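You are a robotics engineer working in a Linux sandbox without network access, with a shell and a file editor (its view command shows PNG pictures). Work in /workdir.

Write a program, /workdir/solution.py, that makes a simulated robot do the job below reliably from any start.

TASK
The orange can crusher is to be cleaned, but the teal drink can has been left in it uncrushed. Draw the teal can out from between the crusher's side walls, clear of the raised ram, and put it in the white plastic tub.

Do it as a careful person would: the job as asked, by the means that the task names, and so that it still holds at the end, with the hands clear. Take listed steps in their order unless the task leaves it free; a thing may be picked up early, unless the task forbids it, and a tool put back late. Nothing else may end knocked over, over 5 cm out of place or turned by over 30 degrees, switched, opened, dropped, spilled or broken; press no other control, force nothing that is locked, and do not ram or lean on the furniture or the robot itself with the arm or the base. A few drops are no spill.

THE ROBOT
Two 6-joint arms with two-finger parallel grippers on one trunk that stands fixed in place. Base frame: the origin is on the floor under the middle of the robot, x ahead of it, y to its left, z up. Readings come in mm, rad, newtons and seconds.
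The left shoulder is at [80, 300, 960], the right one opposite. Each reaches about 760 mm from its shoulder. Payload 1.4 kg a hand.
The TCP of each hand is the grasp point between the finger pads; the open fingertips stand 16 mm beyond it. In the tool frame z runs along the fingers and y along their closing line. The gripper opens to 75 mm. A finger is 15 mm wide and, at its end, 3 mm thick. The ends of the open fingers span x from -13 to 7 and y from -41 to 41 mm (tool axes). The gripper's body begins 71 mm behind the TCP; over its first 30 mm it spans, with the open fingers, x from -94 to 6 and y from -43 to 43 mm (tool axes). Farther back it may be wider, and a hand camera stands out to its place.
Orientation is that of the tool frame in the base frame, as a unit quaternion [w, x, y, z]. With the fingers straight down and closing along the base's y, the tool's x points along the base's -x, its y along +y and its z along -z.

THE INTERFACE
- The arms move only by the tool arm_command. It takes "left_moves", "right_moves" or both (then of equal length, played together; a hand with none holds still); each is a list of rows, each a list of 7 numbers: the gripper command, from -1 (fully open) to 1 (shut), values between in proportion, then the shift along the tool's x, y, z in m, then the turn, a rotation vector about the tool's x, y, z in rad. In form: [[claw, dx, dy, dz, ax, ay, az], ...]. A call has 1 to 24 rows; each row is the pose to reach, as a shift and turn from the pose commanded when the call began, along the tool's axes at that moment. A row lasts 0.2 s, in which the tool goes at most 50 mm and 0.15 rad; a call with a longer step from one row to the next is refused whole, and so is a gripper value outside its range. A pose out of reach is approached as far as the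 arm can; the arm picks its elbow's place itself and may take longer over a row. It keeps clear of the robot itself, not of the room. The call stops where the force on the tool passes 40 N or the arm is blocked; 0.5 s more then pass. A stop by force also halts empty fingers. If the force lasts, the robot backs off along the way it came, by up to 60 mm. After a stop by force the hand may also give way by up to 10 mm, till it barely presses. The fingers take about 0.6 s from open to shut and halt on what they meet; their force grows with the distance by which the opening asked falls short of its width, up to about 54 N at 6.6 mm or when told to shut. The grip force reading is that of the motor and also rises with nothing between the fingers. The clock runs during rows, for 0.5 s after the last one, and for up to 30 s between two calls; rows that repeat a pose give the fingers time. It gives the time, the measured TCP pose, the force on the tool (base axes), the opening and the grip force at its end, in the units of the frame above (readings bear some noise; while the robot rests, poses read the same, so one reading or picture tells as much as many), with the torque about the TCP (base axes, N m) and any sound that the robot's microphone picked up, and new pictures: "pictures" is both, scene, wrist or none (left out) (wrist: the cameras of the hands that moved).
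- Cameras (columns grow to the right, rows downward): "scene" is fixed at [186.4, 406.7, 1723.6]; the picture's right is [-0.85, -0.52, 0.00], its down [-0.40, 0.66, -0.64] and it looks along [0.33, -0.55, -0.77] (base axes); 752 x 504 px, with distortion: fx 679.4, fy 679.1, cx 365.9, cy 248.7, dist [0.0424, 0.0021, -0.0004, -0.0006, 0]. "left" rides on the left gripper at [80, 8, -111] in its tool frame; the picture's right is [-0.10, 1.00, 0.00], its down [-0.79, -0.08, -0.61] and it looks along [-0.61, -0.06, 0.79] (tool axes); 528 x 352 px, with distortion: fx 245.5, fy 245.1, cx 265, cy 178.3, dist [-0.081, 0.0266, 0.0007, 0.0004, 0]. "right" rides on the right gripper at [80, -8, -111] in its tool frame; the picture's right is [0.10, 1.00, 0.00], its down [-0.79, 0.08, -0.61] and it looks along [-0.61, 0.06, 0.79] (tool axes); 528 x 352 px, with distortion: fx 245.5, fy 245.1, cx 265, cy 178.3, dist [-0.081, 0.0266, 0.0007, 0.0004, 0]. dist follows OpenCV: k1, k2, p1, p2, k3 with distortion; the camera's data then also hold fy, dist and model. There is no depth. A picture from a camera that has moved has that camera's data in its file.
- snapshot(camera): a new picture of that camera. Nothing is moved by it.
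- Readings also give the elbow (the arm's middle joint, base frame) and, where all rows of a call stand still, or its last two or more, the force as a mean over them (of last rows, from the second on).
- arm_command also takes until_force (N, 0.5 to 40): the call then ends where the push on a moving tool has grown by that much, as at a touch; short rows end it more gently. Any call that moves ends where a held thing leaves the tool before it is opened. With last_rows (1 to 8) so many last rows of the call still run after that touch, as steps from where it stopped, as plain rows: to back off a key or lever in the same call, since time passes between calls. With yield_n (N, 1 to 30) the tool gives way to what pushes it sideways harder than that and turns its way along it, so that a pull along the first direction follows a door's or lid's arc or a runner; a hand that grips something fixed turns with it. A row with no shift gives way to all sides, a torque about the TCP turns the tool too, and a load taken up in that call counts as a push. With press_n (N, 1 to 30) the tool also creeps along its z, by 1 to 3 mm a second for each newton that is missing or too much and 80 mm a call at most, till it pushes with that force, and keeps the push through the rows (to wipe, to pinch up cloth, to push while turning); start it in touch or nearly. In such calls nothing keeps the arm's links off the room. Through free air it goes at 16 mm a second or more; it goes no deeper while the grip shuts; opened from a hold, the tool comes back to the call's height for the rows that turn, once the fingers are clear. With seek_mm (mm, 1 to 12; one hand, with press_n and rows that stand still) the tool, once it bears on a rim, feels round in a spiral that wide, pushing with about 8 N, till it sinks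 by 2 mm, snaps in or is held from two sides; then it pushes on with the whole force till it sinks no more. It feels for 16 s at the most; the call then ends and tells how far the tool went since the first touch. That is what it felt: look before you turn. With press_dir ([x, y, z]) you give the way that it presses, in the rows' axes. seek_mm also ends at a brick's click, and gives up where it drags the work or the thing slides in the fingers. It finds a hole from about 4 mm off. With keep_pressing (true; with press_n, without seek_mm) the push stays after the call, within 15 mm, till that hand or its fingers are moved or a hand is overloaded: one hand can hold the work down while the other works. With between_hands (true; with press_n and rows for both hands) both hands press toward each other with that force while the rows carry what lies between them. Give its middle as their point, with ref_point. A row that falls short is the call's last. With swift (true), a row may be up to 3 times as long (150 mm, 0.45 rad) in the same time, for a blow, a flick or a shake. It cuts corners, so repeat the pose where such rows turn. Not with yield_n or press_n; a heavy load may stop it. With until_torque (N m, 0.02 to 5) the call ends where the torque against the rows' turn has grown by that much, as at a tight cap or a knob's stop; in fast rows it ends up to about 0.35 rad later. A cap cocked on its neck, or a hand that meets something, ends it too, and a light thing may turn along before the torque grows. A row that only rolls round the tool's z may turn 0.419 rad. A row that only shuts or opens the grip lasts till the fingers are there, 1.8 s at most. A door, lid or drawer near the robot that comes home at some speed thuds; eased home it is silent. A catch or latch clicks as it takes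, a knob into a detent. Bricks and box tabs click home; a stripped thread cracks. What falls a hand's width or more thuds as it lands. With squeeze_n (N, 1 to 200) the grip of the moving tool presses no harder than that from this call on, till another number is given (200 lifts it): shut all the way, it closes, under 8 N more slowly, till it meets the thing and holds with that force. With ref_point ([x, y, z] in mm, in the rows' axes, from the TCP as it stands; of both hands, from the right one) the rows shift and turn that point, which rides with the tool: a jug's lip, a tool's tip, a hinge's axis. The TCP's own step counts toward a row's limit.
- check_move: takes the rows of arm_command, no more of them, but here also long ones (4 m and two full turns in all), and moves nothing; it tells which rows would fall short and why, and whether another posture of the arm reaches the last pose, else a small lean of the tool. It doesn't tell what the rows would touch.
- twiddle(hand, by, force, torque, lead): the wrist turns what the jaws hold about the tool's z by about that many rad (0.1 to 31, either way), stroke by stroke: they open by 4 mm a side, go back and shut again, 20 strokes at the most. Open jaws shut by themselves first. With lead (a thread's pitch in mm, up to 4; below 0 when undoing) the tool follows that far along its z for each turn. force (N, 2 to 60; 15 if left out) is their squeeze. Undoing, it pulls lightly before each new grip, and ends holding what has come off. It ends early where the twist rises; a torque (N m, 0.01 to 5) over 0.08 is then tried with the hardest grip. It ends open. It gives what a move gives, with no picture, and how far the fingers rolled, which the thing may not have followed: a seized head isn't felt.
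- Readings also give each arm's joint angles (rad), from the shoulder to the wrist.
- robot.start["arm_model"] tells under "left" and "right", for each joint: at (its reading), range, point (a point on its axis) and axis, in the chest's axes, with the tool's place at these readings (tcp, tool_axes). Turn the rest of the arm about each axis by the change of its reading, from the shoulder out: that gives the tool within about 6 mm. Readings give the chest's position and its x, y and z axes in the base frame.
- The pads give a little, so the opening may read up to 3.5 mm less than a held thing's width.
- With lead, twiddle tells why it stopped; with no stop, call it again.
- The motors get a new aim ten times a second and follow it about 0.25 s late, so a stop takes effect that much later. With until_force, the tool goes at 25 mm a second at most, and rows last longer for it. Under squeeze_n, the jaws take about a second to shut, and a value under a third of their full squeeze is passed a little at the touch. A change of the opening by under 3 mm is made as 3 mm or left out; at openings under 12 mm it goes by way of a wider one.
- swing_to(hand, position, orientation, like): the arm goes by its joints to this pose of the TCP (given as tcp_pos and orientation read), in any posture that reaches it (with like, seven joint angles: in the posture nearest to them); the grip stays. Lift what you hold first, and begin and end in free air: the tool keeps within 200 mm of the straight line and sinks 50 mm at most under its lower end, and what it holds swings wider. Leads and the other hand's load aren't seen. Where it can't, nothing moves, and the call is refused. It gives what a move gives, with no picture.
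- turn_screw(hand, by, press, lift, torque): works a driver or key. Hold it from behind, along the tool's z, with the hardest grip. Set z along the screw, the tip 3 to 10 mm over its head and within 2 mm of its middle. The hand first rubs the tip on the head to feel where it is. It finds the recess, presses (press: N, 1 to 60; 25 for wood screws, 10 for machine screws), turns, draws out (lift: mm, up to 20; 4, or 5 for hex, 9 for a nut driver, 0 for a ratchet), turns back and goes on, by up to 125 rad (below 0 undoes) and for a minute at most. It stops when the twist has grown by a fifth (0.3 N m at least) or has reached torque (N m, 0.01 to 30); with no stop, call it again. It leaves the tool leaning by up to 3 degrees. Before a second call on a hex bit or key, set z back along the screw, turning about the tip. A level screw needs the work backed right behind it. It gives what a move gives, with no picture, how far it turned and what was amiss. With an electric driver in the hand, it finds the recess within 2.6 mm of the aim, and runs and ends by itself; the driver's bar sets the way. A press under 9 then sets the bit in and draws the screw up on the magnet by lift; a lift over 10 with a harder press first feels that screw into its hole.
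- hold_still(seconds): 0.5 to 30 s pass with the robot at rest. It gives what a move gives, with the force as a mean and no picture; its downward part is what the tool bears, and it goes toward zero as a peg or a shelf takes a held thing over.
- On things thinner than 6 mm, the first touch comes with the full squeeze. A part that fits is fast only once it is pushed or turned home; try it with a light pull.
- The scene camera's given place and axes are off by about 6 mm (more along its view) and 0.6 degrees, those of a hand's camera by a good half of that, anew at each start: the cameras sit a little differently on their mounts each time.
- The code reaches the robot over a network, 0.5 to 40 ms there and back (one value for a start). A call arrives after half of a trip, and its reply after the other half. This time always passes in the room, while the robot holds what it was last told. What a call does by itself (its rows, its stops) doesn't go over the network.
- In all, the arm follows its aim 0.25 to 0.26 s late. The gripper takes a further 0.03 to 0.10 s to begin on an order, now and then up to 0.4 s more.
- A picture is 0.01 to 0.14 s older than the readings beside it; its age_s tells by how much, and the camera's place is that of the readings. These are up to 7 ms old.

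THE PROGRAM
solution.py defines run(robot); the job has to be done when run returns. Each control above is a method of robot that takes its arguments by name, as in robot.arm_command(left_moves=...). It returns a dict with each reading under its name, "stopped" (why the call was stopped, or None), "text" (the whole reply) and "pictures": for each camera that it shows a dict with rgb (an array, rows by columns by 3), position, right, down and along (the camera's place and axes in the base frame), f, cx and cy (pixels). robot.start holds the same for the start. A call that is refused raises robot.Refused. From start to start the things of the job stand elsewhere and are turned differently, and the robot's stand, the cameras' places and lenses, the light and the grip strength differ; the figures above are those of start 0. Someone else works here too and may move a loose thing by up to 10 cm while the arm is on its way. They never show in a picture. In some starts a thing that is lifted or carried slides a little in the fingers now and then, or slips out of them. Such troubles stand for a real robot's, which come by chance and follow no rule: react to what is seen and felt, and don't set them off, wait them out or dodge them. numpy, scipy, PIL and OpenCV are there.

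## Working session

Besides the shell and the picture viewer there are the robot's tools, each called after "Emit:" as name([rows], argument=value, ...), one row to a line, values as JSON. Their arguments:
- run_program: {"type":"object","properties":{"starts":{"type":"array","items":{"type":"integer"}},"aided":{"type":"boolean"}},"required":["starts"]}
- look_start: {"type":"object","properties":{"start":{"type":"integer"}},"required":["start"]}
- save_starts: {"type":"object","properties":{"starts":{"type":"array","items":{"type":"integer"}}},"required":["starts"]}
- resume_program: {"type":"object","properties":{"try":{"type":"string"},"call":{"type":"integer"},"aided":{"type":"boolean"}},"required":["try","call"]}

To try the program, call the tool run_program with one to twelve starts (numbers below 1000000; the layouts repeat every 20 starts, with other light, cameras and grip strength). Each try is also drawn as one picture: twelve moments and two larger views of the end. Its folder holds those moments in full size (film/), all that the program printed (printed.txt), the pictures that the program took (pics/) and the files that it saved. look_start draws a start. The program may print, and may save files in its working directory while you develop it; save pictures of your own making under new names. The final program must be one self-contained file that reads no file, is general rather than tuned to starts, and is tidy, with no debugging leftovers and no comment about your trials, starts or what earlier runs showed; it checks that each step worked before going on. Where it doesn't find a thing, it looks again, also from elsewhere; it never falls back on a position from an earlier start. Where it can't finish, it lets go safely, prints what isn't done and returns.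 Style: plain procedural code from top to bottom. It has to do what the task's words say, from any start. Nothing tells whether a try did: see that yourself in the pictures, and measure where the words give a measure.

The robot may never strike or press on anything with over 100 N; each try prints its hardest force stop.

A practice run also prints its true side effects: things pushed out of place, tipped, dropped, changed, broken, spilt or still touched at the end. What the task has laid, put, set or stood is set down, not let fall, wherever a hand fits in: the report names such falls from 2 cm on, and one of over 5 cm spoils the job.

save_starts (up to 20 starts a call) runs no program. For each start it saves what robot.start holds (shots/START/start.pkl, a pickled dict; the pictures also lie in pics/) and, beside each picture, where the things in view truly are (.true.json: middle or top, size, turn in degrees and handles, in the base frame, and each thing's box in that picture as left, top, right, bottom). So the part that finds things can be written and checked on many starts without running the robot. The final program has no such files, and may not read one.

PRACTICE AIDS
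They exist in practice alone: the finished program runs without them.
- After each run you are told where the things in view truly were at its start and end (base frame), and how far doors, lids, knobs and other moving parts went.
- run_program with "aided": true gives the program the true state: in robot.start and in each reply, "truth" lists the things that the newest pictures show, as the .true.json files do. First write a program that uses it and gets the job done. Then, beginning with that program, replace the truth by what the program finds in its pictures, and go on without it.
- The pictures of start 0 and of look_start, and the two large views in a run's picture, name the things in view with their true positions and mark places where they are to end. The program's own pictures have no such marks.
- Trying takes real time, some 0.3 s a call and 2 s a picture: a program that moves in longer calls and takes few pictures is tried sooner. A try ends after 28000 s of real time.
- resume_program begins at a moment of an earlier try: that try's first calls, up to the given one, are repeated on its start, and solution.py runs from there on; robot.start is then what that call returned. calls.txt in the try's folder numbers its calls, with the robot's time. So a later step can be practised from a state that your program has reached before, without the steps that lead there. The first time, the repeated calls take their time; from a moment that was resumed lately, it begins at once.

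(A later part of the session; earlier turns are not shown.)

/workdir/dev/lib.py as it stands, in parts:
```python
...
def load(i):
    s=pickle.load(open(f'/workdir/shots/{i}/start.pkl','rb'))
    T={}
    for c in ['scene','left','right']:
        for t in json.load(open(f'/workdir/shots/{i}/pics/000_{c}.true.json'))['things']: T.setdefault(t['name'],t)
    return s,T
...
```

View /workdir/runs/015_start118/film.png

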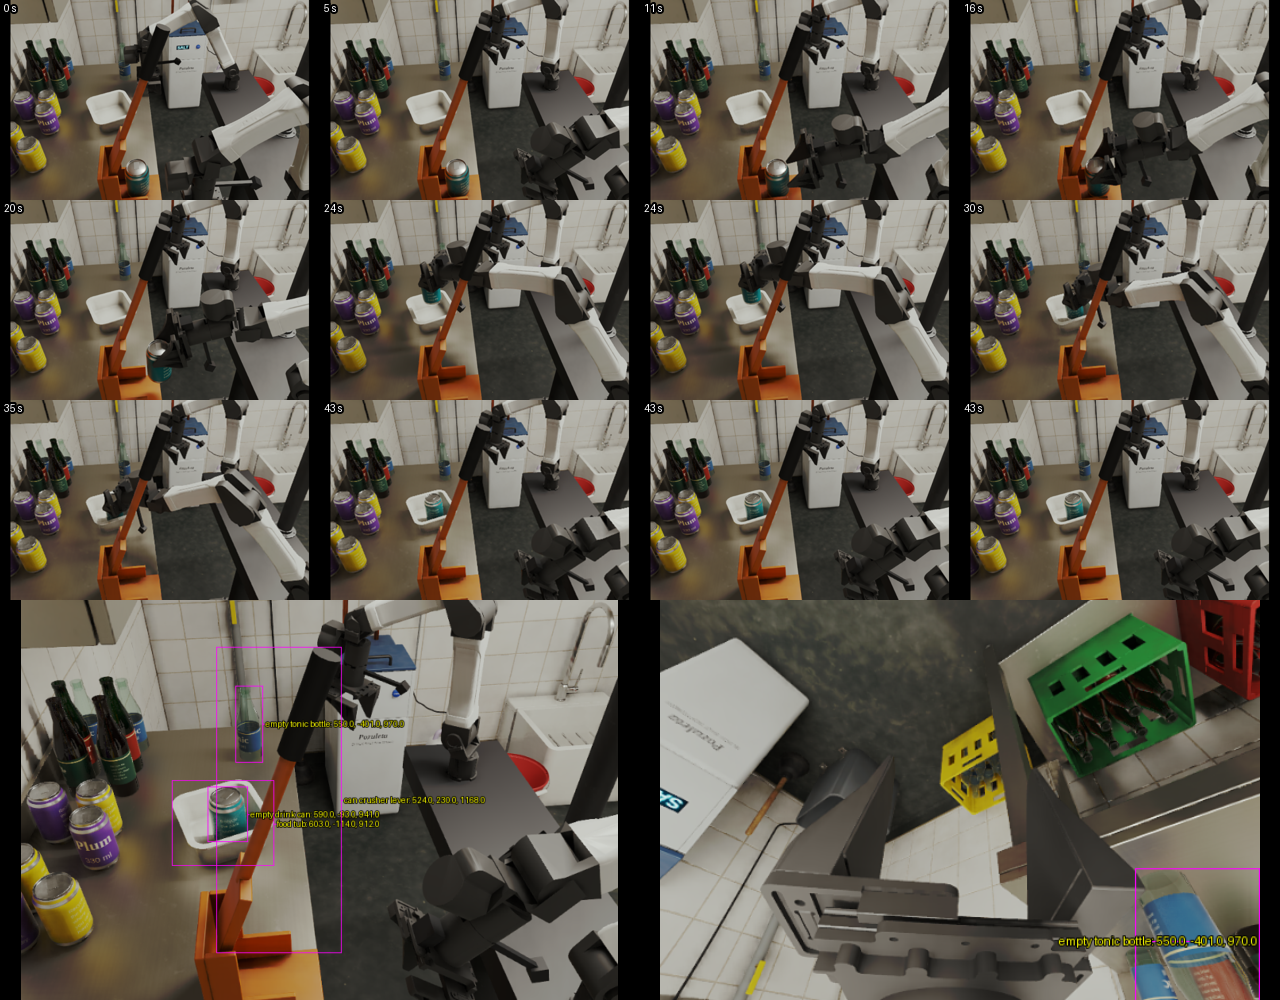

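View /workdir/runs/015_start119/film.png

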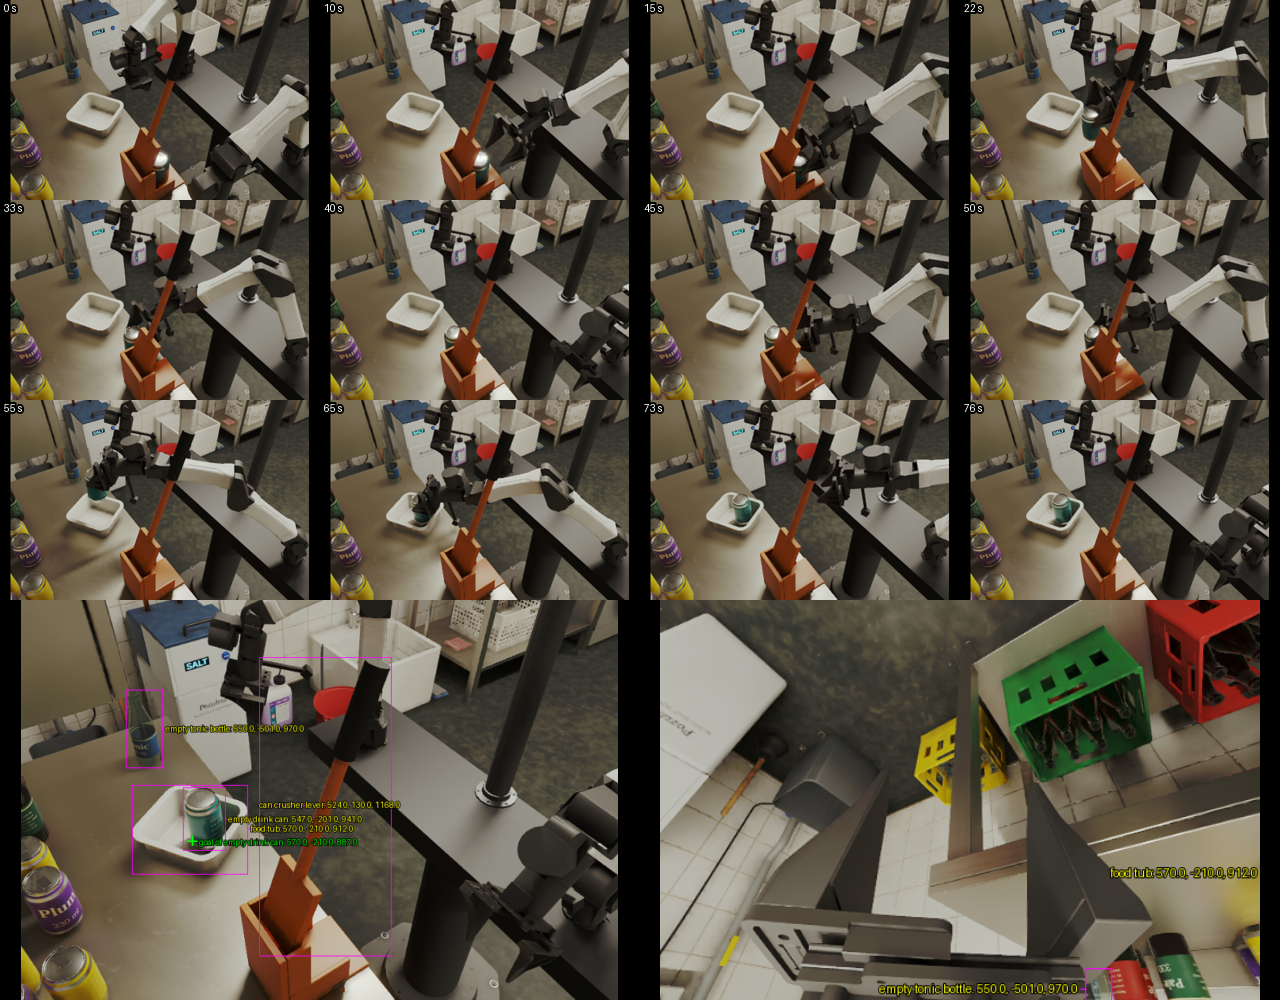

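Emit:
run_program(starts=[120,121,122,123,124,125,126,127,128,129])

```text
start 120: the program ran to its end; ended at 44 s after 29 calls; force stops 0; side effects: none; picture: runs/016_start120/film.png
truly, at the start (base frame, mm): empty drink can middle [515.0, 180.0, 947.0], turned 0.0 degrees; food tub middle [545.0, -135.0, 912.0], turned -64.0 degrees; empty tonic bottle middle [550.0, -451.0, 970.0], turned 118.0 degrees; bottle crusher stop button middle [536.0, 500.0, 820.0], slid to -0.0 (shut 0.0, open 4.0); bottle crusher crush button middle [536.0, 580.0, 820.0], slid to -0.0 (shut 0.0, open 4.0); can crusher lever middle [524.0, 180.0, 1168.0], turned to -0.0 degrees (shut 0.0, open 95.0); bottle crusher lid middle [671.0, 620.0, 940.0], turned to -0.0 degrees (shut 0.0, open 95.0); empty ale bottle middle [828.0, -346.0, 992.0], turned -28.0 degrees
truly, at the end (base frame, mm): empty drink can middle [538.0, -128.0, 941.0], turned -42.0 degrees; food tub middle [545.0, -135.0, 912.0], turned -64.0 degrees; empty tonic bottle middle [550.0, -451.0, 970.0], turned 118.0 degrees; can crusher lever middle [524.0, 180.0, 1168.0], turned to -0.0 degrees (shut 0.0, open 95.0); bottle crusher stop button middle [536.0, 500.0, 820.0], slid to -0.0 (shut 0.0, open 4.0); bottle crusher crush button middle [536.0, 580.0, 820.0], slid to -0.0 (shut 0.0, open 4.0)
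truly, parts that move: bottle crusher stop button slides from 0 (shut) to 4 (open) mm: -0 at the start, -0 to -0 on the way, -0 at the end; bottle crusher crush button slides from 0 (shut) to 4 (open) mm: -0 at the start, -0 to -0 on the way, -0 at the end; can crusher lever turns from 0 (shut) to 95 (open) degrees: -0 at the start, -0 to -0 on the way, -0 at the end; bottle crusher lid turns from 0 (shut) to 95 (open) degrees: -0 at the start, -0 to -0 on the way, -0 at the end
The teal can is in the tub.

start 121: the program ran to its end; ended at 43 s after 29 calls; force stops 0; side effects: none; picture: runs/016_start121/film.png
truly, at the start (base frame, mm): empty drink can middle [515.0, 180.0, 947.0], turned 0.0 degrees; food tub middle [606.0, -163.0, 912.0], turned 135.0 degrees; empty tonic bottle middle [550.0, -451.0, 970.0], turned 118.0 degrees; bottle crusher stop button middle [536.0, 500.0, 820.0], slid to -0.0 (shut 0.0, open 4.0); bottle crusher crush button middle [536.0, 580.0, 820.0], slid to -0.0 (shut 0.0, open 4.0); can crusher lever middle [524.0, 180.0, 1168.0], turned to -0.0 degrees (shut 0.0, open 95.0); bottle crusher lid middle [671.0, 620.0, 940.0], turned to -0.0 degrees (shut 0.0, open 95.0); empty ale bottle middle [828.0, -346.0, 992.0], turned -28.0 degrees
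truly, at the end (base frame, mm): empty drink can middle [598.0, -146.0, 941.0], turned -37.0 degrees; food tub middle [606.0, -163.0, 912.0], turned 135.0 degrees; empty tonic bottle middle [550.0, -451.0, 970.0], turned 118.0 degrees; can crusher lever middle [524.0, 180.0, 1168.0], turned to -0.0 degrees (shut 0.0, open 95.0); bottle crusher stop button middle [536.0, 500.0, 820.0], slid to -0.0 (shut 0.0, open 4.0); bottle crusher crush button middle [536.0, 580.0, 820.0], slid to -0.0 (shut 0.0, open 4.0)
truly, parts that move: bottle crusher stop button slides from 0 (shut) to 4 (open) mm: -0 at the start, -0 to -0 on the way, -0 at the end; bottle crusher crush button slides from 0 (shut) to 4 (open) mm: -0 at the start, -0 to -0 on the way, -0 at the end; can crusher lever turns from 0 (shut) to 95 (open) degrees: -0 at the start, -0 to -0 on the way, -0 at the end; bottle crusher lid turns from 0 (shut) to 95 (open) degrees: -0 at the start, -0 to -0 on the way, -0 at the end
The teal can is in the tub.

start 122: the program ran to its end; ended at 43 s after 29 calls; force stops 0; side effects: none; picture: runs/016_start122/film.png
truly, at the start (base frame, mm): empty drink can middle [515.0, 230.0, 947.0], turned 0.0 degrees; food tub middle [564.0, -95.0, 912.0], turned -175.0 degrees; empty tonic bottle middle [550.0, -401.0, 970.0], turned 118.0 degrees; bottle crusher stop button middle [536.0, 550.0, 820.0], slid to -0.0 (shut 0.0, open 4.0); can crusher lever middle [524.0, 230.0, 1168.0], turned to -0.0 degrees (shut 0.0, open 95.0); bottle crusher crush button middle [536.0, 630.0, 820.0], slid to -0.0 (shut 0.0, open 4.0); empty ale bottle middle [828.0, -296.0, 992.0], turned -28.0 degrees; empty cider bottle middle [832.0, -381.0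, 992.0], turned 83.0 degrees
truly, at the end (base frame, mm): empty drink can middle [556.0, -86.0, 941.0], turned -42.0 degrees; food tub middle [564.0, -95.0, 912.0], turned -175.0 degrees; empty tonic bottle middle [550.0, -401.0, 970.0], turned 118.0 degrees; can crusher lever middle [524.0, 230.0, 1168.0], turned to -0.0 degrees (shut 0.0, open 95.0); bottle crusher stop button middle [536.0, 550.0, 820.0], slid to -0.0 (shut 0.0, open 4.0); bottle crusher crush button middle [536.0, 630.0, 820.0], slid to -0.0 (shut 0.0, open 4.0)
truly, parts that move: bottle crusher stop button slides from 0 (shut) to 4 (open) mm: -0 at the start, -0 to -0 on the way, -0 at the end; can crusher lever turns from 0 (shut) to 95 (open) degrees: -0 at the start, -0 to -0 on the way, -0 at the end; bottle crusher crush button slides from 0 (shut) to 4 (open) mm: -0 at the start, -0 to -0 on the way, -0 at the end
The teal can is in the tub.

start 123: the program ran to its end; ended at 79 s after 55 calls; force stops 0; side effects: none; picture: runs/016_start123/film.png
truly, at the start (base frame, mm): empty drink can middle [565.0, 180.0, 947.0], turned 0.0 degrees; food tub middle [607.0, -167.0, 912.0], turned 50.0 degrees; empty tonic bottle middle [600.0, -451.0, 970.0], turned 118.0 degrees; bottle crusher stop button middle [586.0, 500.0, 820.0], slid to -0.0 (shut 0.0, open 4.0); bottle crusher crush button middle [586.0, 580.0, 820.0], slid to -0.0 (shut 0.0, open 4.0); can crusher lever middle [574.0, 180.0, 1168.0], turned to -0.0 degrees (shut 0.0, open 95.0)
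truly, at the end (base frame, mm): empty drink can middle [609.0, -214.0, 941.0], turned -28.0 degrees; food tub middle [629.0, -213.0, 912.0], turned 51.0 degrees; empty tonic bottle middle [600.0, -451.0, 970.0], turned 118.0 degrees; can crusher lever middle [574.0, 180.0, 1168.0], turned to -0.0 degrees (shut 0.0, open 95.0)
truly, parts that move: bottle crusher stop button slides from 0 (shut) to 4 (open) mm: -0 at the start, -0 to -0 on the way, -0 at the end; bottle crusher crush button slides from 0 (shut) to 4 (open) mm: -0 at the start, -0 to -0 on the way, -0 at the end; can crusher lever turns from 0 (shut) to 95 (open) degrees: -0 at the start, -0 to -0 on the way, -0 at the end
The teal can is in the tub.

start 124: the program ran to its end; ended at 43 s after 28 calls; force stops 0; side effects: none; picture: runs/016_start124/film.png
truly, at the start (base frame, mm): empty drink can middle [515.0, 180.0, 947.0], turned 0.0 degrees; food tub middle [600.0, -167.0, 912.0], turned 93.0 degrees; empty tonic bottle middle [550.0, -451.0, 970.0], turned 118.0 degrees; bottle crusher stop button middle [536.0, 500.0, 820.0], slid to -0.0 (shut 0.0, open 4.0); bottle crusher crush button middle [536.0, 580.0, 820.0], slid to -0.0 (shut 0.0, open 4.0); can crusher lever middle [524.0, 180.0, 1168.0], turned to -0.0 degrees (shut 0.0, open 95.0); bottle crusher lid middle [671.0, 620.0, 940.0], turned to -0.0 degrees (shut 0.0, open 95.0)
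truly, at the end (base frame, mm): empty drink can middle [586.0, -146.0, 941.0], turned -36.0 degrees; food tub middle [600.0, -167.0, 912.0], turned 93.0 degrees; empty tonic bottle middle [550.0, -451.0, 970.0], turned 118.0 degrees; can crusher lever middle [524.0, 180.0, 1168.0], turned to -0.0 degrees (shut 0.0, open 95.0); bottle crusher stop button middle [536.0, 500.0, 820.0], slid to -0.0 (shut 0.0, open 4.0); bottle crusher crush button middle [536.0, 580.0, 820.0], slid to -0.0 (shut 0.0, open 4.0)
truly, parts that move: bottle crusher stop button slides from 0 (shut) to 4 (open) mm: -0 at the start, -0 to -0 on the way, -0 at the end; bottle crusher crush button slides from 0 (shut) to 4 (open) mm: -0 at the start, -0 to -0 on the way, -0 at the end; can crusher lever turns from 0 (shut) to 95 (open) degrees: -0 at the start, -0 to -0 on the way, -0 at the end; bottle crusher lid turns from 0 (shut) to 95 (open) degrees: -0 at the start, -0 to -0 on the way, -0 at the end
The teal can is in the tub.

start 125: the program ran to its end; ended at 43 s after 29 calls; force stops 0; side effects: none; picture: runs/016_start125/film.png
truly, at the start (base frame, mm): empty drink can middle [515.0, 180.0, 947.0], turned 0.0 degrees; food tub middle [631.0, -138.0, 912.0], turned -13.0 degrees; empty tonic bottle middle [550.0, -451.0, 970.0], turned 118.0 degrees; bottle crusher stop button middle [536.0, 500.0, 820.0], slid to -0.0 (shut 0.0, open 4.0); bottle crusher crush button middle [536.0, 580.0, 820.0], slid to -0.0 (shut 0.0, open 4.0); can crusher lever middle [524.0, 180.0, 1168.0], turned to -0.0 degrees (shut 0.0, open 95.0); bottle crusher lid middle [671.0, 620.0, 940.0], turned to -0.0 degrees (shut 0.0, open 95.0); empty ale bottle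 middle [828.0, -346.0, 992.0], turned -28.0 degrees
truly, at the end (base frame, mm): empty drink can middle [613.0, -125.0, 941.0], turned -38.0 degrees; food tub middle [631.0, -138.0, 912.0], turned -13.0 degrees; empty tonic bottle middle [550.0, -451.0, 970.0], turned 118.0 degrees; can crusher lever middle [524.0, 180.0, 1168.0], turned to -0.0 degrees (shut 0.0, open 95.0)
truly, parts that move: bottle crusher stop button slides from 0 (shut) to 4 (open) mm: -0 at the start, -0 to -0 on the way, -0 at the end; bottle crusher crush button slides from 0 (shut) to 4 (open) mm: -0 at the start, -0 to -0 on the way, -0 at the end; can crusher lever turns from 0 (shut) to 95 (open) degrees: -0 at the start, -0 to -0 on the way, -0 at the end; bottle crusher lid turns from 0 (shut) to 95 (open) degrees: -0 at the start, -0 to -0 on the way, -0 at the end
The teal can is in the tub.

start 126: the program ran to its end; ended at 78 s after 55 calls; force stops 0; side effects: none; picture: runs/016_start126/film.png
truly, at the start (base frame, mm): empty drink can middle [515.0, 130.0, 947.0], turned 0.0 degrees; food tub middle [570.0, -214.0, 912.0], turned 124.0 degrees; bottle crusher stop button middle [536.0, 450.0, 820.0], slid to -0.0 (shut 0.0, open 4.0); empty tonic bottle middle [550.0, -501.0, 970.0], turned 118.0 degrees; bottle crusher crush button middle [536.0, 530.0, 820.0], slid to -0.0 (shut 0.0, open 4.0); can crusher lever middle [524.0, 130.0, 1168.0], turned to -0.0 degrees (shut 0.0, open 95.0); bottle crusher lid middle [671.0, 570.0, 940.0], turned to -0.0 degrees (shut 0.0, open 95.0); empty drink can middle [839.0, -252.0, 937.0], turned 8.0 degrees; empty ale bottle middle [828.0, -396.0, 992.0], turned -28.0 degrees
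truly, at the end (base frame, mm): empty drink can middle [565.0, -216.0, 941.0], turned -30.0 degrees; food tub middle [570.0, -214.0, 912.0], turned 124.0 degrees; empty tonic bottle middle [550.0, -501.0, 970.0], turned 118.0 degrees; can crusher lever middle [524.0, 130.0, 1168.0], turned to -0.0 degrees (shut 0.0, open 95.0); bottle crusher lid middle [671.0, 570.0, 940.0], turned to -0.0 degrees (shut 0.0, open 95.0)
truly, parts that move: bottle crusher stop button slides from 0 (shut) to 4 (open) mm: -0 at the start, -0 to -0 on the way, -0 at the end; bottle crusher crush button slides from 0 (shut) to 4 (open) mm: -0 at the start, -0 to -0 on the way, -0 at the end; can crusher lever turns from 0 (shut) to 95 (open) degrees: -0 at the start, -0 to -0 on the way, -0 at the end; bottle crusher lid turns from 0 (shut) to 95 (open) degrees: -0 at the start, -0 to -0 on the way, -0 at the end
The teal can is in the tub.

start 127: the program ran to its end; ended at 80 s after 59 calls; force stops 0; side effects: none; picture: runs/016_start127/film.png
truly, at the start (base frame, mm): empty drink can middle [515.0, 180.0, 947.0], turned 0.0 degrees; food tub middle [638.0, -165.0, 912.0], turned 66.0 degrees; empty tonic bottle middle [550.0, -451.0, 970.0], turned 118.0 degrees; bottle crusher stop button middle [536.0, 500.0, 820.0], slid to -0.0 (shut 0.0, open 4.0); bottle crusher crush button middle [536.0, 580.0, 820.0], slid to -0.0 (shut 0.0, open 4.0); can crusher lever middle [524.0, 180.0, 1168.0], turned to -0.0 degrees (shut 0.0, open 95.0); empty ale bottle middle [828.0, -346.0, 992.0], turned -28.0 degrees
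truly, at the end (base frame, mm): empty drink can middle [616.0, -167.0, 941.0], turned -17.0 degrees; food tub middle [638.0, -165.0, 912.0], turned 65.0 degrees; empty tonic bottle middle [550.0, -451.0, 970.0], turned 118.0 degrees; can crusher lever middle [524.0, 180.0, 1168.0], turned to -0.0 degrees (shut 0.0, open 95.0)
truly, parts that move: bottle crusher stop button slides from 0 (shut) to 4 (open) mm: -0 at the start, -0 to -0 on the way, -0 at the end; bottle crusher crush button slides from 0 (shut) to 4 (open) mm: -0 at the start, -0 to -0 on the way, -0 at the end; can crusher lever turns from 0 (shut) to 95 (open) degrees: -0 at the start, -0 to -0 on the way, -0 at the end
The teal can is in the tub.

start 128: the program ran to its end; ended at 44 s after 30 calls; force stops 0; side effects: none; picture: runs/016_start128/film.png
truly, at the start (base frame, mm): empty drink can middle [565.0, 230.0, 947.0], turned 0.0 degrees; food tub middle [633.0, -114.0, 912.0], turned 180.0 degrees; empty tonic bottle middle [600.0, -401.0, 970.0], turned 118.0 degrees; bottle crusher stop button middle [586.0, 550.0, 820.0], slid to -0.0 (shut 0.0, open 4.0); can crusher lever middle [574.0, 230.0, 1168.0], turned to -0.0 degrees (shut 0.0, open 95.0); bottle crusher crush button middle [586.0, 630.0, 820.0], slid to -0.0 (shut 0.0, open 4.0)
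truly, at the end (base frame, mm): empty drink can middle [623.0, -102.0, 941.0], turned -35.0 degrees; food tub middle [633.0, -114.0, 912.0], turned 180.0 degrees; can crusher lever middle [574.0, 230.0, 1168.0], turned to -0.0 degrees (shut 0.0, open 95.0); empty tonic bottle middle [600.0, -401.0, 970.0], turned 118.0 degrees; bottle crusher stop button middle [586.0, 550.0, 820.0], slid to -0.0 (shut 0.0, open 4.0); bottle crusher crush button middle [586.0, 630.0, 820.0], slid to -0.0 (shut 0.0, open 4.0)
truly, parts that move: bottle crusher stop button slides from 0 (shut) to 4 (open) mm: -0 at the start, -0 to -0 on the way, -0 at the end; can crusher lever turns from 0 (shut) to 95 (open) degrees: -0 at the start, -0 to -0 on the way, -0 at the end; bottle crusher crush button slides from 0 (shut) to 4 (open) mm: -0 at the start, -0 to -0 on the way, -0 at the end
The teal can is in the tub.

start 129: the program ran to its end; ended at 42 s after 29 calls; force stops 0; side effects: none; picture: runs/016_start129/film.png
truly, at the start (base frame, mm): empty drink can middle [515.0, 180.0, 947.0], turned 0.0 degrees; food tub middle [559.0, -142.0, 912.0], turned -134.0 degrees; empty tonic bottle middle [550.0, -451.0, 970.0], turned 118.0 degrees; bottle crusher stop button middle [536.0, 500.0, 820.0], slid to -0.0 (shut 0.0, open 4.0); bottle crusher crush button middle [536.0, 580.0, 820.0], slid to -0.0 (shut 0.0, open 4.0); can crusher lever middle [524.0, 180.0, 1168.0], turned to -0.0 degrees (shut 0.0, open 95.0); empty ale bottle middle [828.0, -346.0, 992.0], turned -28.0 degrees
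truly, at the end (base frame, mm): empty drink can middle [562.0, -146.0, 941.0], turned -42.0 degrees; food tub middle [559.0, -142.0, 912.0], turned -134.0 degrees; empty tonic bottle middle [550.0, -451.0, 970.0], turned 118.0 degrees; can crusher lever middle [524.0, 180.0, 1168.0], turned to -0.0 degrees (shut 0.0, open 95.0)
truly, parts that move: bottle crusher stop button slides from 0 (shut) to 4 (open) mm: -0 at the start, -0 to -0 on the way, -0 at the end; bottle crusher crush button slides from 0 (shut) to 4 (open) mm: -0 at the start, -0 to -0 on the way, -0 at the end; can crusher lever turns from 0 (shut) to 95 (open) degrees: -0 at the start, -0 to -0 on the way, -0 at the end
The teal can is in the tub.
```

View /workdir/runs/016_start123/film.png

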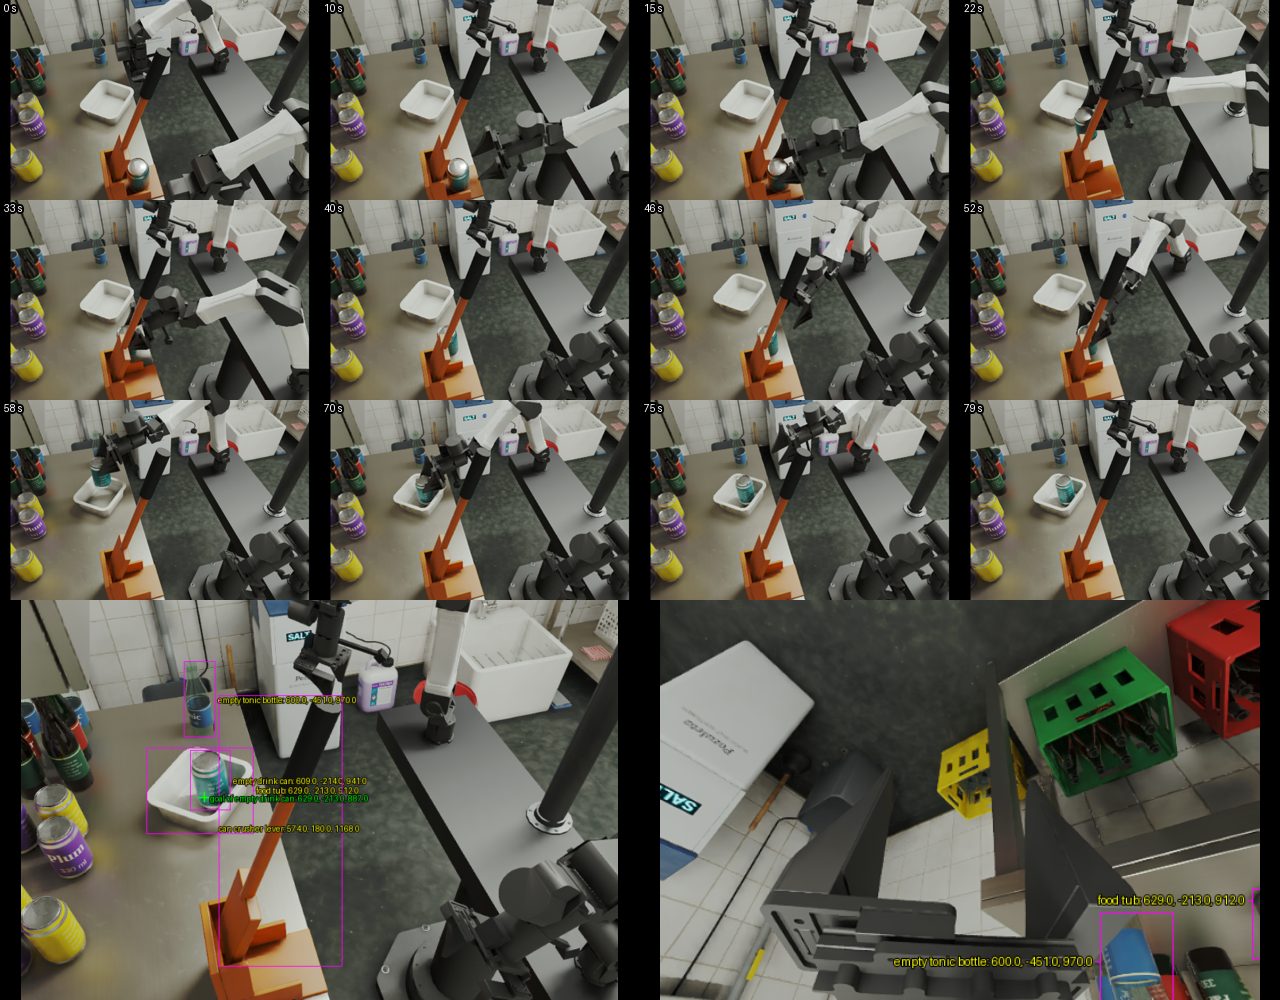

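View /workdir/runs/016_start127/film.png

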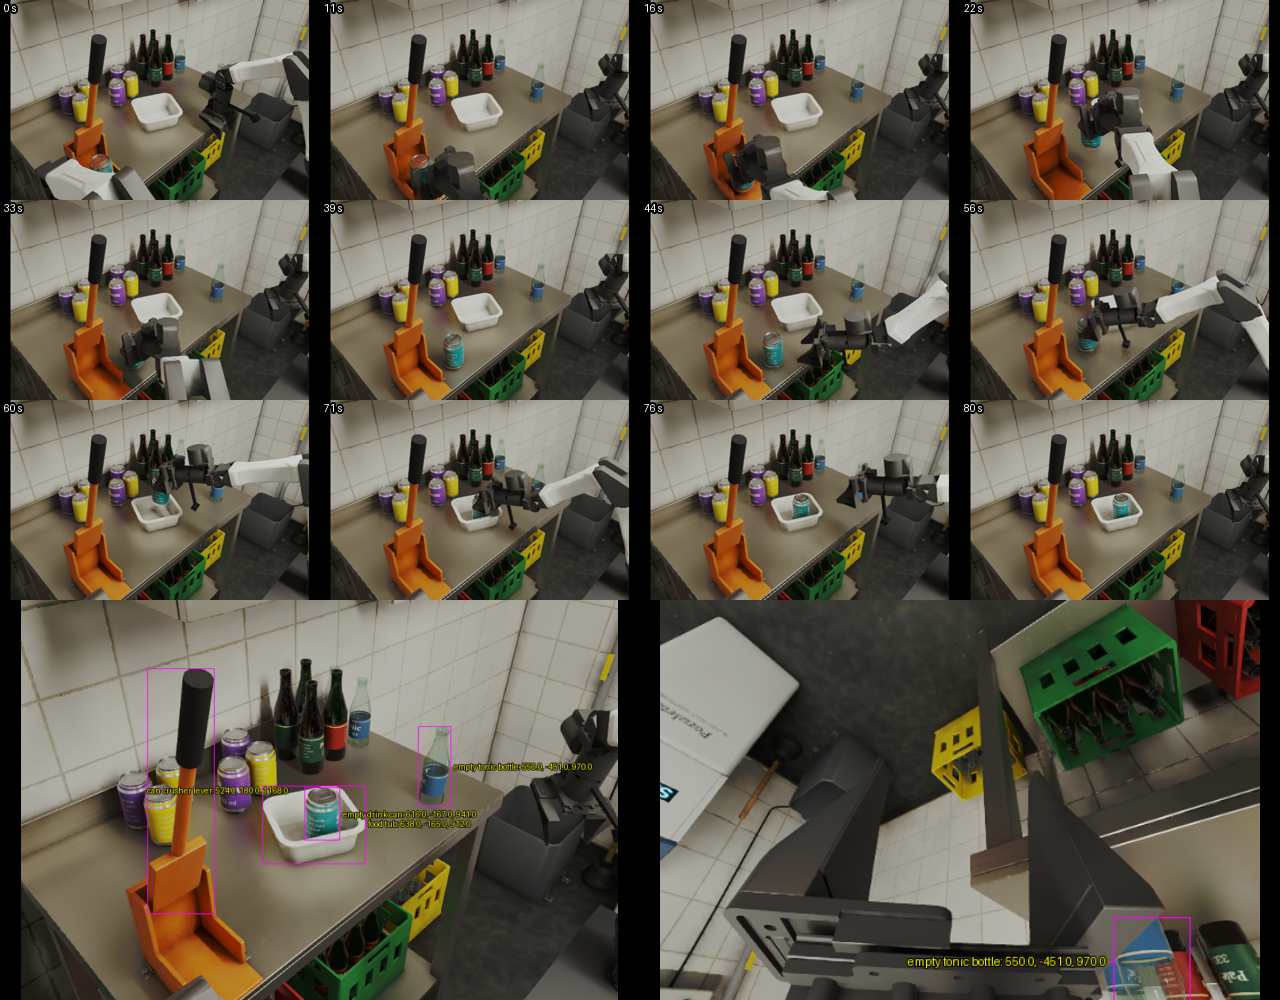

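```bash
cd /workdir && ls runs/016_start123 runs/016_start123/pics | head -80; cut -c1-110 runs/016_start123/calls.txt | head -60; echo; cut -c1-110 runs/016_start127/calls.txt | head -64
```

```text
runs/016_start123:
calls.txt
film
film.png
pics
printed.txt
solution.py

runs/016_start123/pics:
000_left.json
000_left.png
000_right.json
000_right.png
000_scene.json
000_scene.png
003_scene.json
003_scene.png
004_left.json
004_left.png
005_left.json
005_left.png
006_left.json
006_left.png
008_left.json
008_left.png
009_left.json
009_left.png
010_left.json
010_left.png
015_left.json
015_left.png
015_scene.json
015_scene.png
016_left.json
016_left.png
016_scene.json
016_scene.png
034_scene.json
034_scene.png
036_right.json
036_right.png
037_right.json
037_right.png
039_right.json
039_right.png
040_right.json
040_right.png
041_right.json
041_right.png
042_right.json
042_right.png
045_right.json
045_right.png
045_scene.json
045_scene.png
046_right.json
046_right.png
046_scene.json
046_scene.png
065_scene.json
065_scene.png
1 2.5 s arm_command
2 4.9 s arm_command
3 4.9 s snapshot
4 7.2 s arm_command
5 8.4 s arm_command
6 10.0 s arm_command
7 11.3 s arm_command
8 12.5 s arm_command
9 13.7 s arm_command
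10 15.3 s arm_command
11 16.4 s arm_command
12 18.1 s arm_command
13 19.6 s arm_command
14 22.1 s arm_command
15 23.5 s arm_command
16 24.9 s arm_command
17 26.2 s arm_command
18 27.5 s arm_command
19 28.4 s arm_command
20 29.4 s arm_command
21 30.3 s arm_command
22 31.2 s arm_command
23 32.1 s arm_command
24 33.2 s arm_command
25 35.2 s arm_command
26 36.3 s arm_command
27 37.8 s arm_command
28 40.1 s arm_command
29 40.1 s snapshot
30 40.3 s check_move
31 45.1 s arm_command
32 46.1 s arm_command
33 47.5 s arm_command
34 48.7 s arm_command
35 49.7 s arm_command
36 50.9 s arm_command
37 52.5 s arm_command
38 54.2 s arm_command
39 58.1 s arm_command
40 59.6 s arm_command
41 61.0 s arm_command
42 62.3 s arm_command
43 63.6 s arm_command
44 64.5 s arm_command
45 65.5 s arm_command
46 66.4 s arm_command
47 67.4 s arm_command
48 68.3 s arm_command
49 69.6 s arm_command
50 70.7 s arm_command
51 72.4 s arm_command
52 73.3 s arm_command
53 74.6 s arm_command
54 78.8 s arm_command
55 78.8 s snapshot

1 2.5 s arm_command
2 4.8 s arm_command
3 4.8 s snapshot
4 7.3 s arm_command
5 8.2 s arm_command
6 9.8 s arm_command
7 11.0 s arm_command
8 12.2 s arm_command
9 13.4 s arm_command
10 15.0 s arm_command
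11 16.1 s arm_command
12 17.8 s arm_command
13 19.3 s arm_command
14 21.6 s arm_command
15 23.0 s arm_command
16 24.3 s arm_command
17 25.6 s arm_command
18 26.9 s arm_command
19 27.8 s arm_command
20 28.7 s arm_command
21 29.6 s arm_command
22 30.5 s arm_command
23 31.4 s arm_command
24 32.5 s arm_command
25 34.2 s arm_command
26 35.1 s arm_command
27 36.2 s arm_command
28 38.6 s arm_command
29 38.6 s snapshot
30 38.8 s check_move
31 43.5 s arm_command
32 44.5 s arm_command
33 45.8 s arm_command
34 47.0 s arm_command
35 48.1 s arm_command
36 49.1 s arm_command
37 50.5 s arm_command
38 51.7 s arm_command
39 52.9 s arm_command
40 54.1 s arm_command
41 55.7 s arm_command
42 57.4 s arm_command
43 60.0 s arm_command
44 61.5 s arm_command
45 62.8 s arm_command
46 64.1 s arm_command
47 65.4 s arm_command
48 66.3 s arm_command
49 67.2 s arm_command
50 68.1 s arm_command
51 69.0 s arm_command
52 70.0 s arm_command
53 70.9 s arm_command
54 72.0 s arm_command
55 73.7 s arm_command
56 74.8 s arm_command
57 76.3 s arm_command
58 80.4 s arm_command
59 80.4 s snapshot
```

```bash
cd /workdir && python3 - <<'E'
import glob, json, numpy as np
from PIL import Image, ImageDraw
fs=sorted(glob.glob('runs/016_start127/pics/*_right.png'))[1:10]
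W,H=396,264
im=Image.new('RGB',(3*W,3*H))
for k,f in enumerate(fs):
    p=Image.open(f).convert('RGB').resize((W,H)); j=json.load(open(f[:-4]+'.json'))
    ImageDraw.Draw(p).text((4,4),f.split('/')[-1]+' '+str(np.round(j.get('position'))),fill=(255,255,0))
    im.paste(p,((k%3)*W,(k//3)*H))
im.save('dev/a.png'); print(fs)
E
md5sum solution.py runs/016_start127/solution.py runs/015_start110/solution.py
```

```text
['runs/016_start127/pics/036_right.png', 'runs/016_start127/pics/037_right.png', 'runs/016_start127/pics/039_right.png', 'runs/016_start127/pics/041_right.png', 'runs/016_start127/pics/042_right.png', 'runs/016_start127/pics/043_right.png', 'runs/016_start127/pics/045_right.png', 'runs/016_start127/pics/046_right.png', 'runs/016_start127/pics/047_right.png']
d7b67bdec5326e53e23ec5b3fb72dd0b  solution.py
d7b67bdec5326e53e23ec5b3fb72dd0b  runs/016_start127/solution.py
d7b67bdec5326e53e23ec5b3fb72dd0b  runs/015_start110/solution.py
```

View /workdir/dev/a.png

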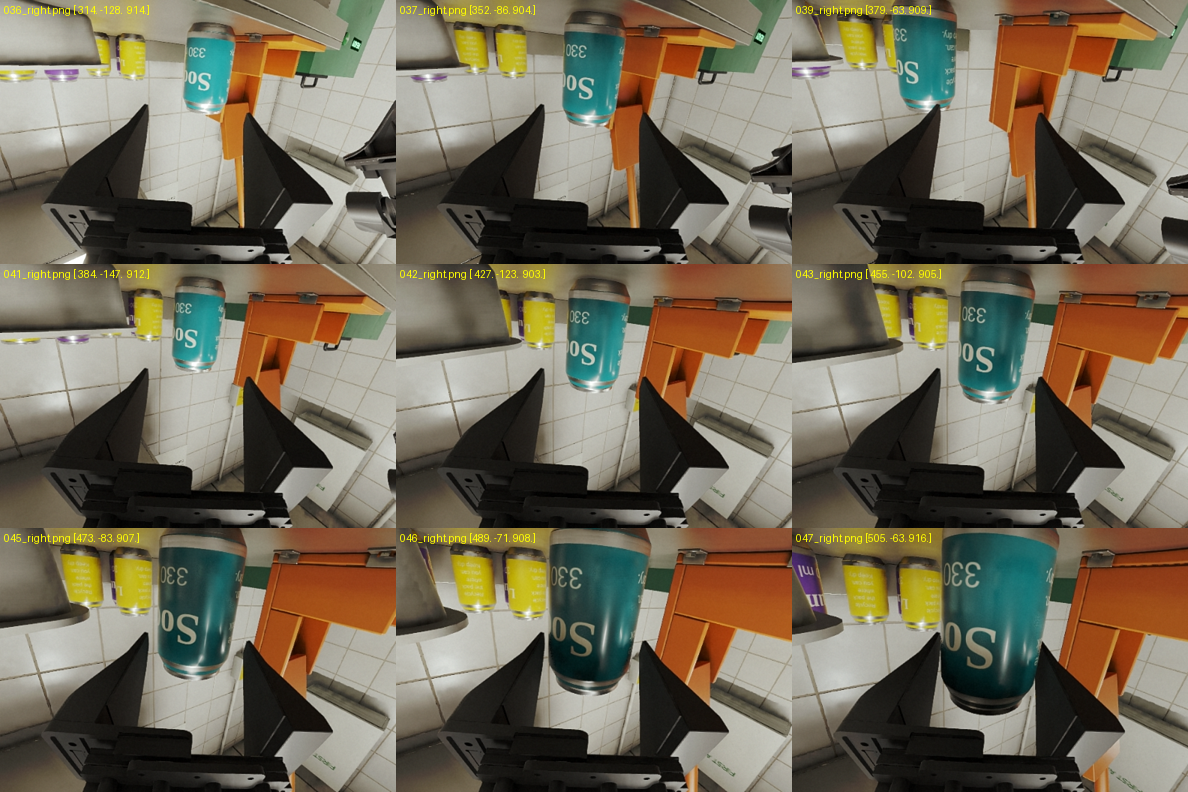

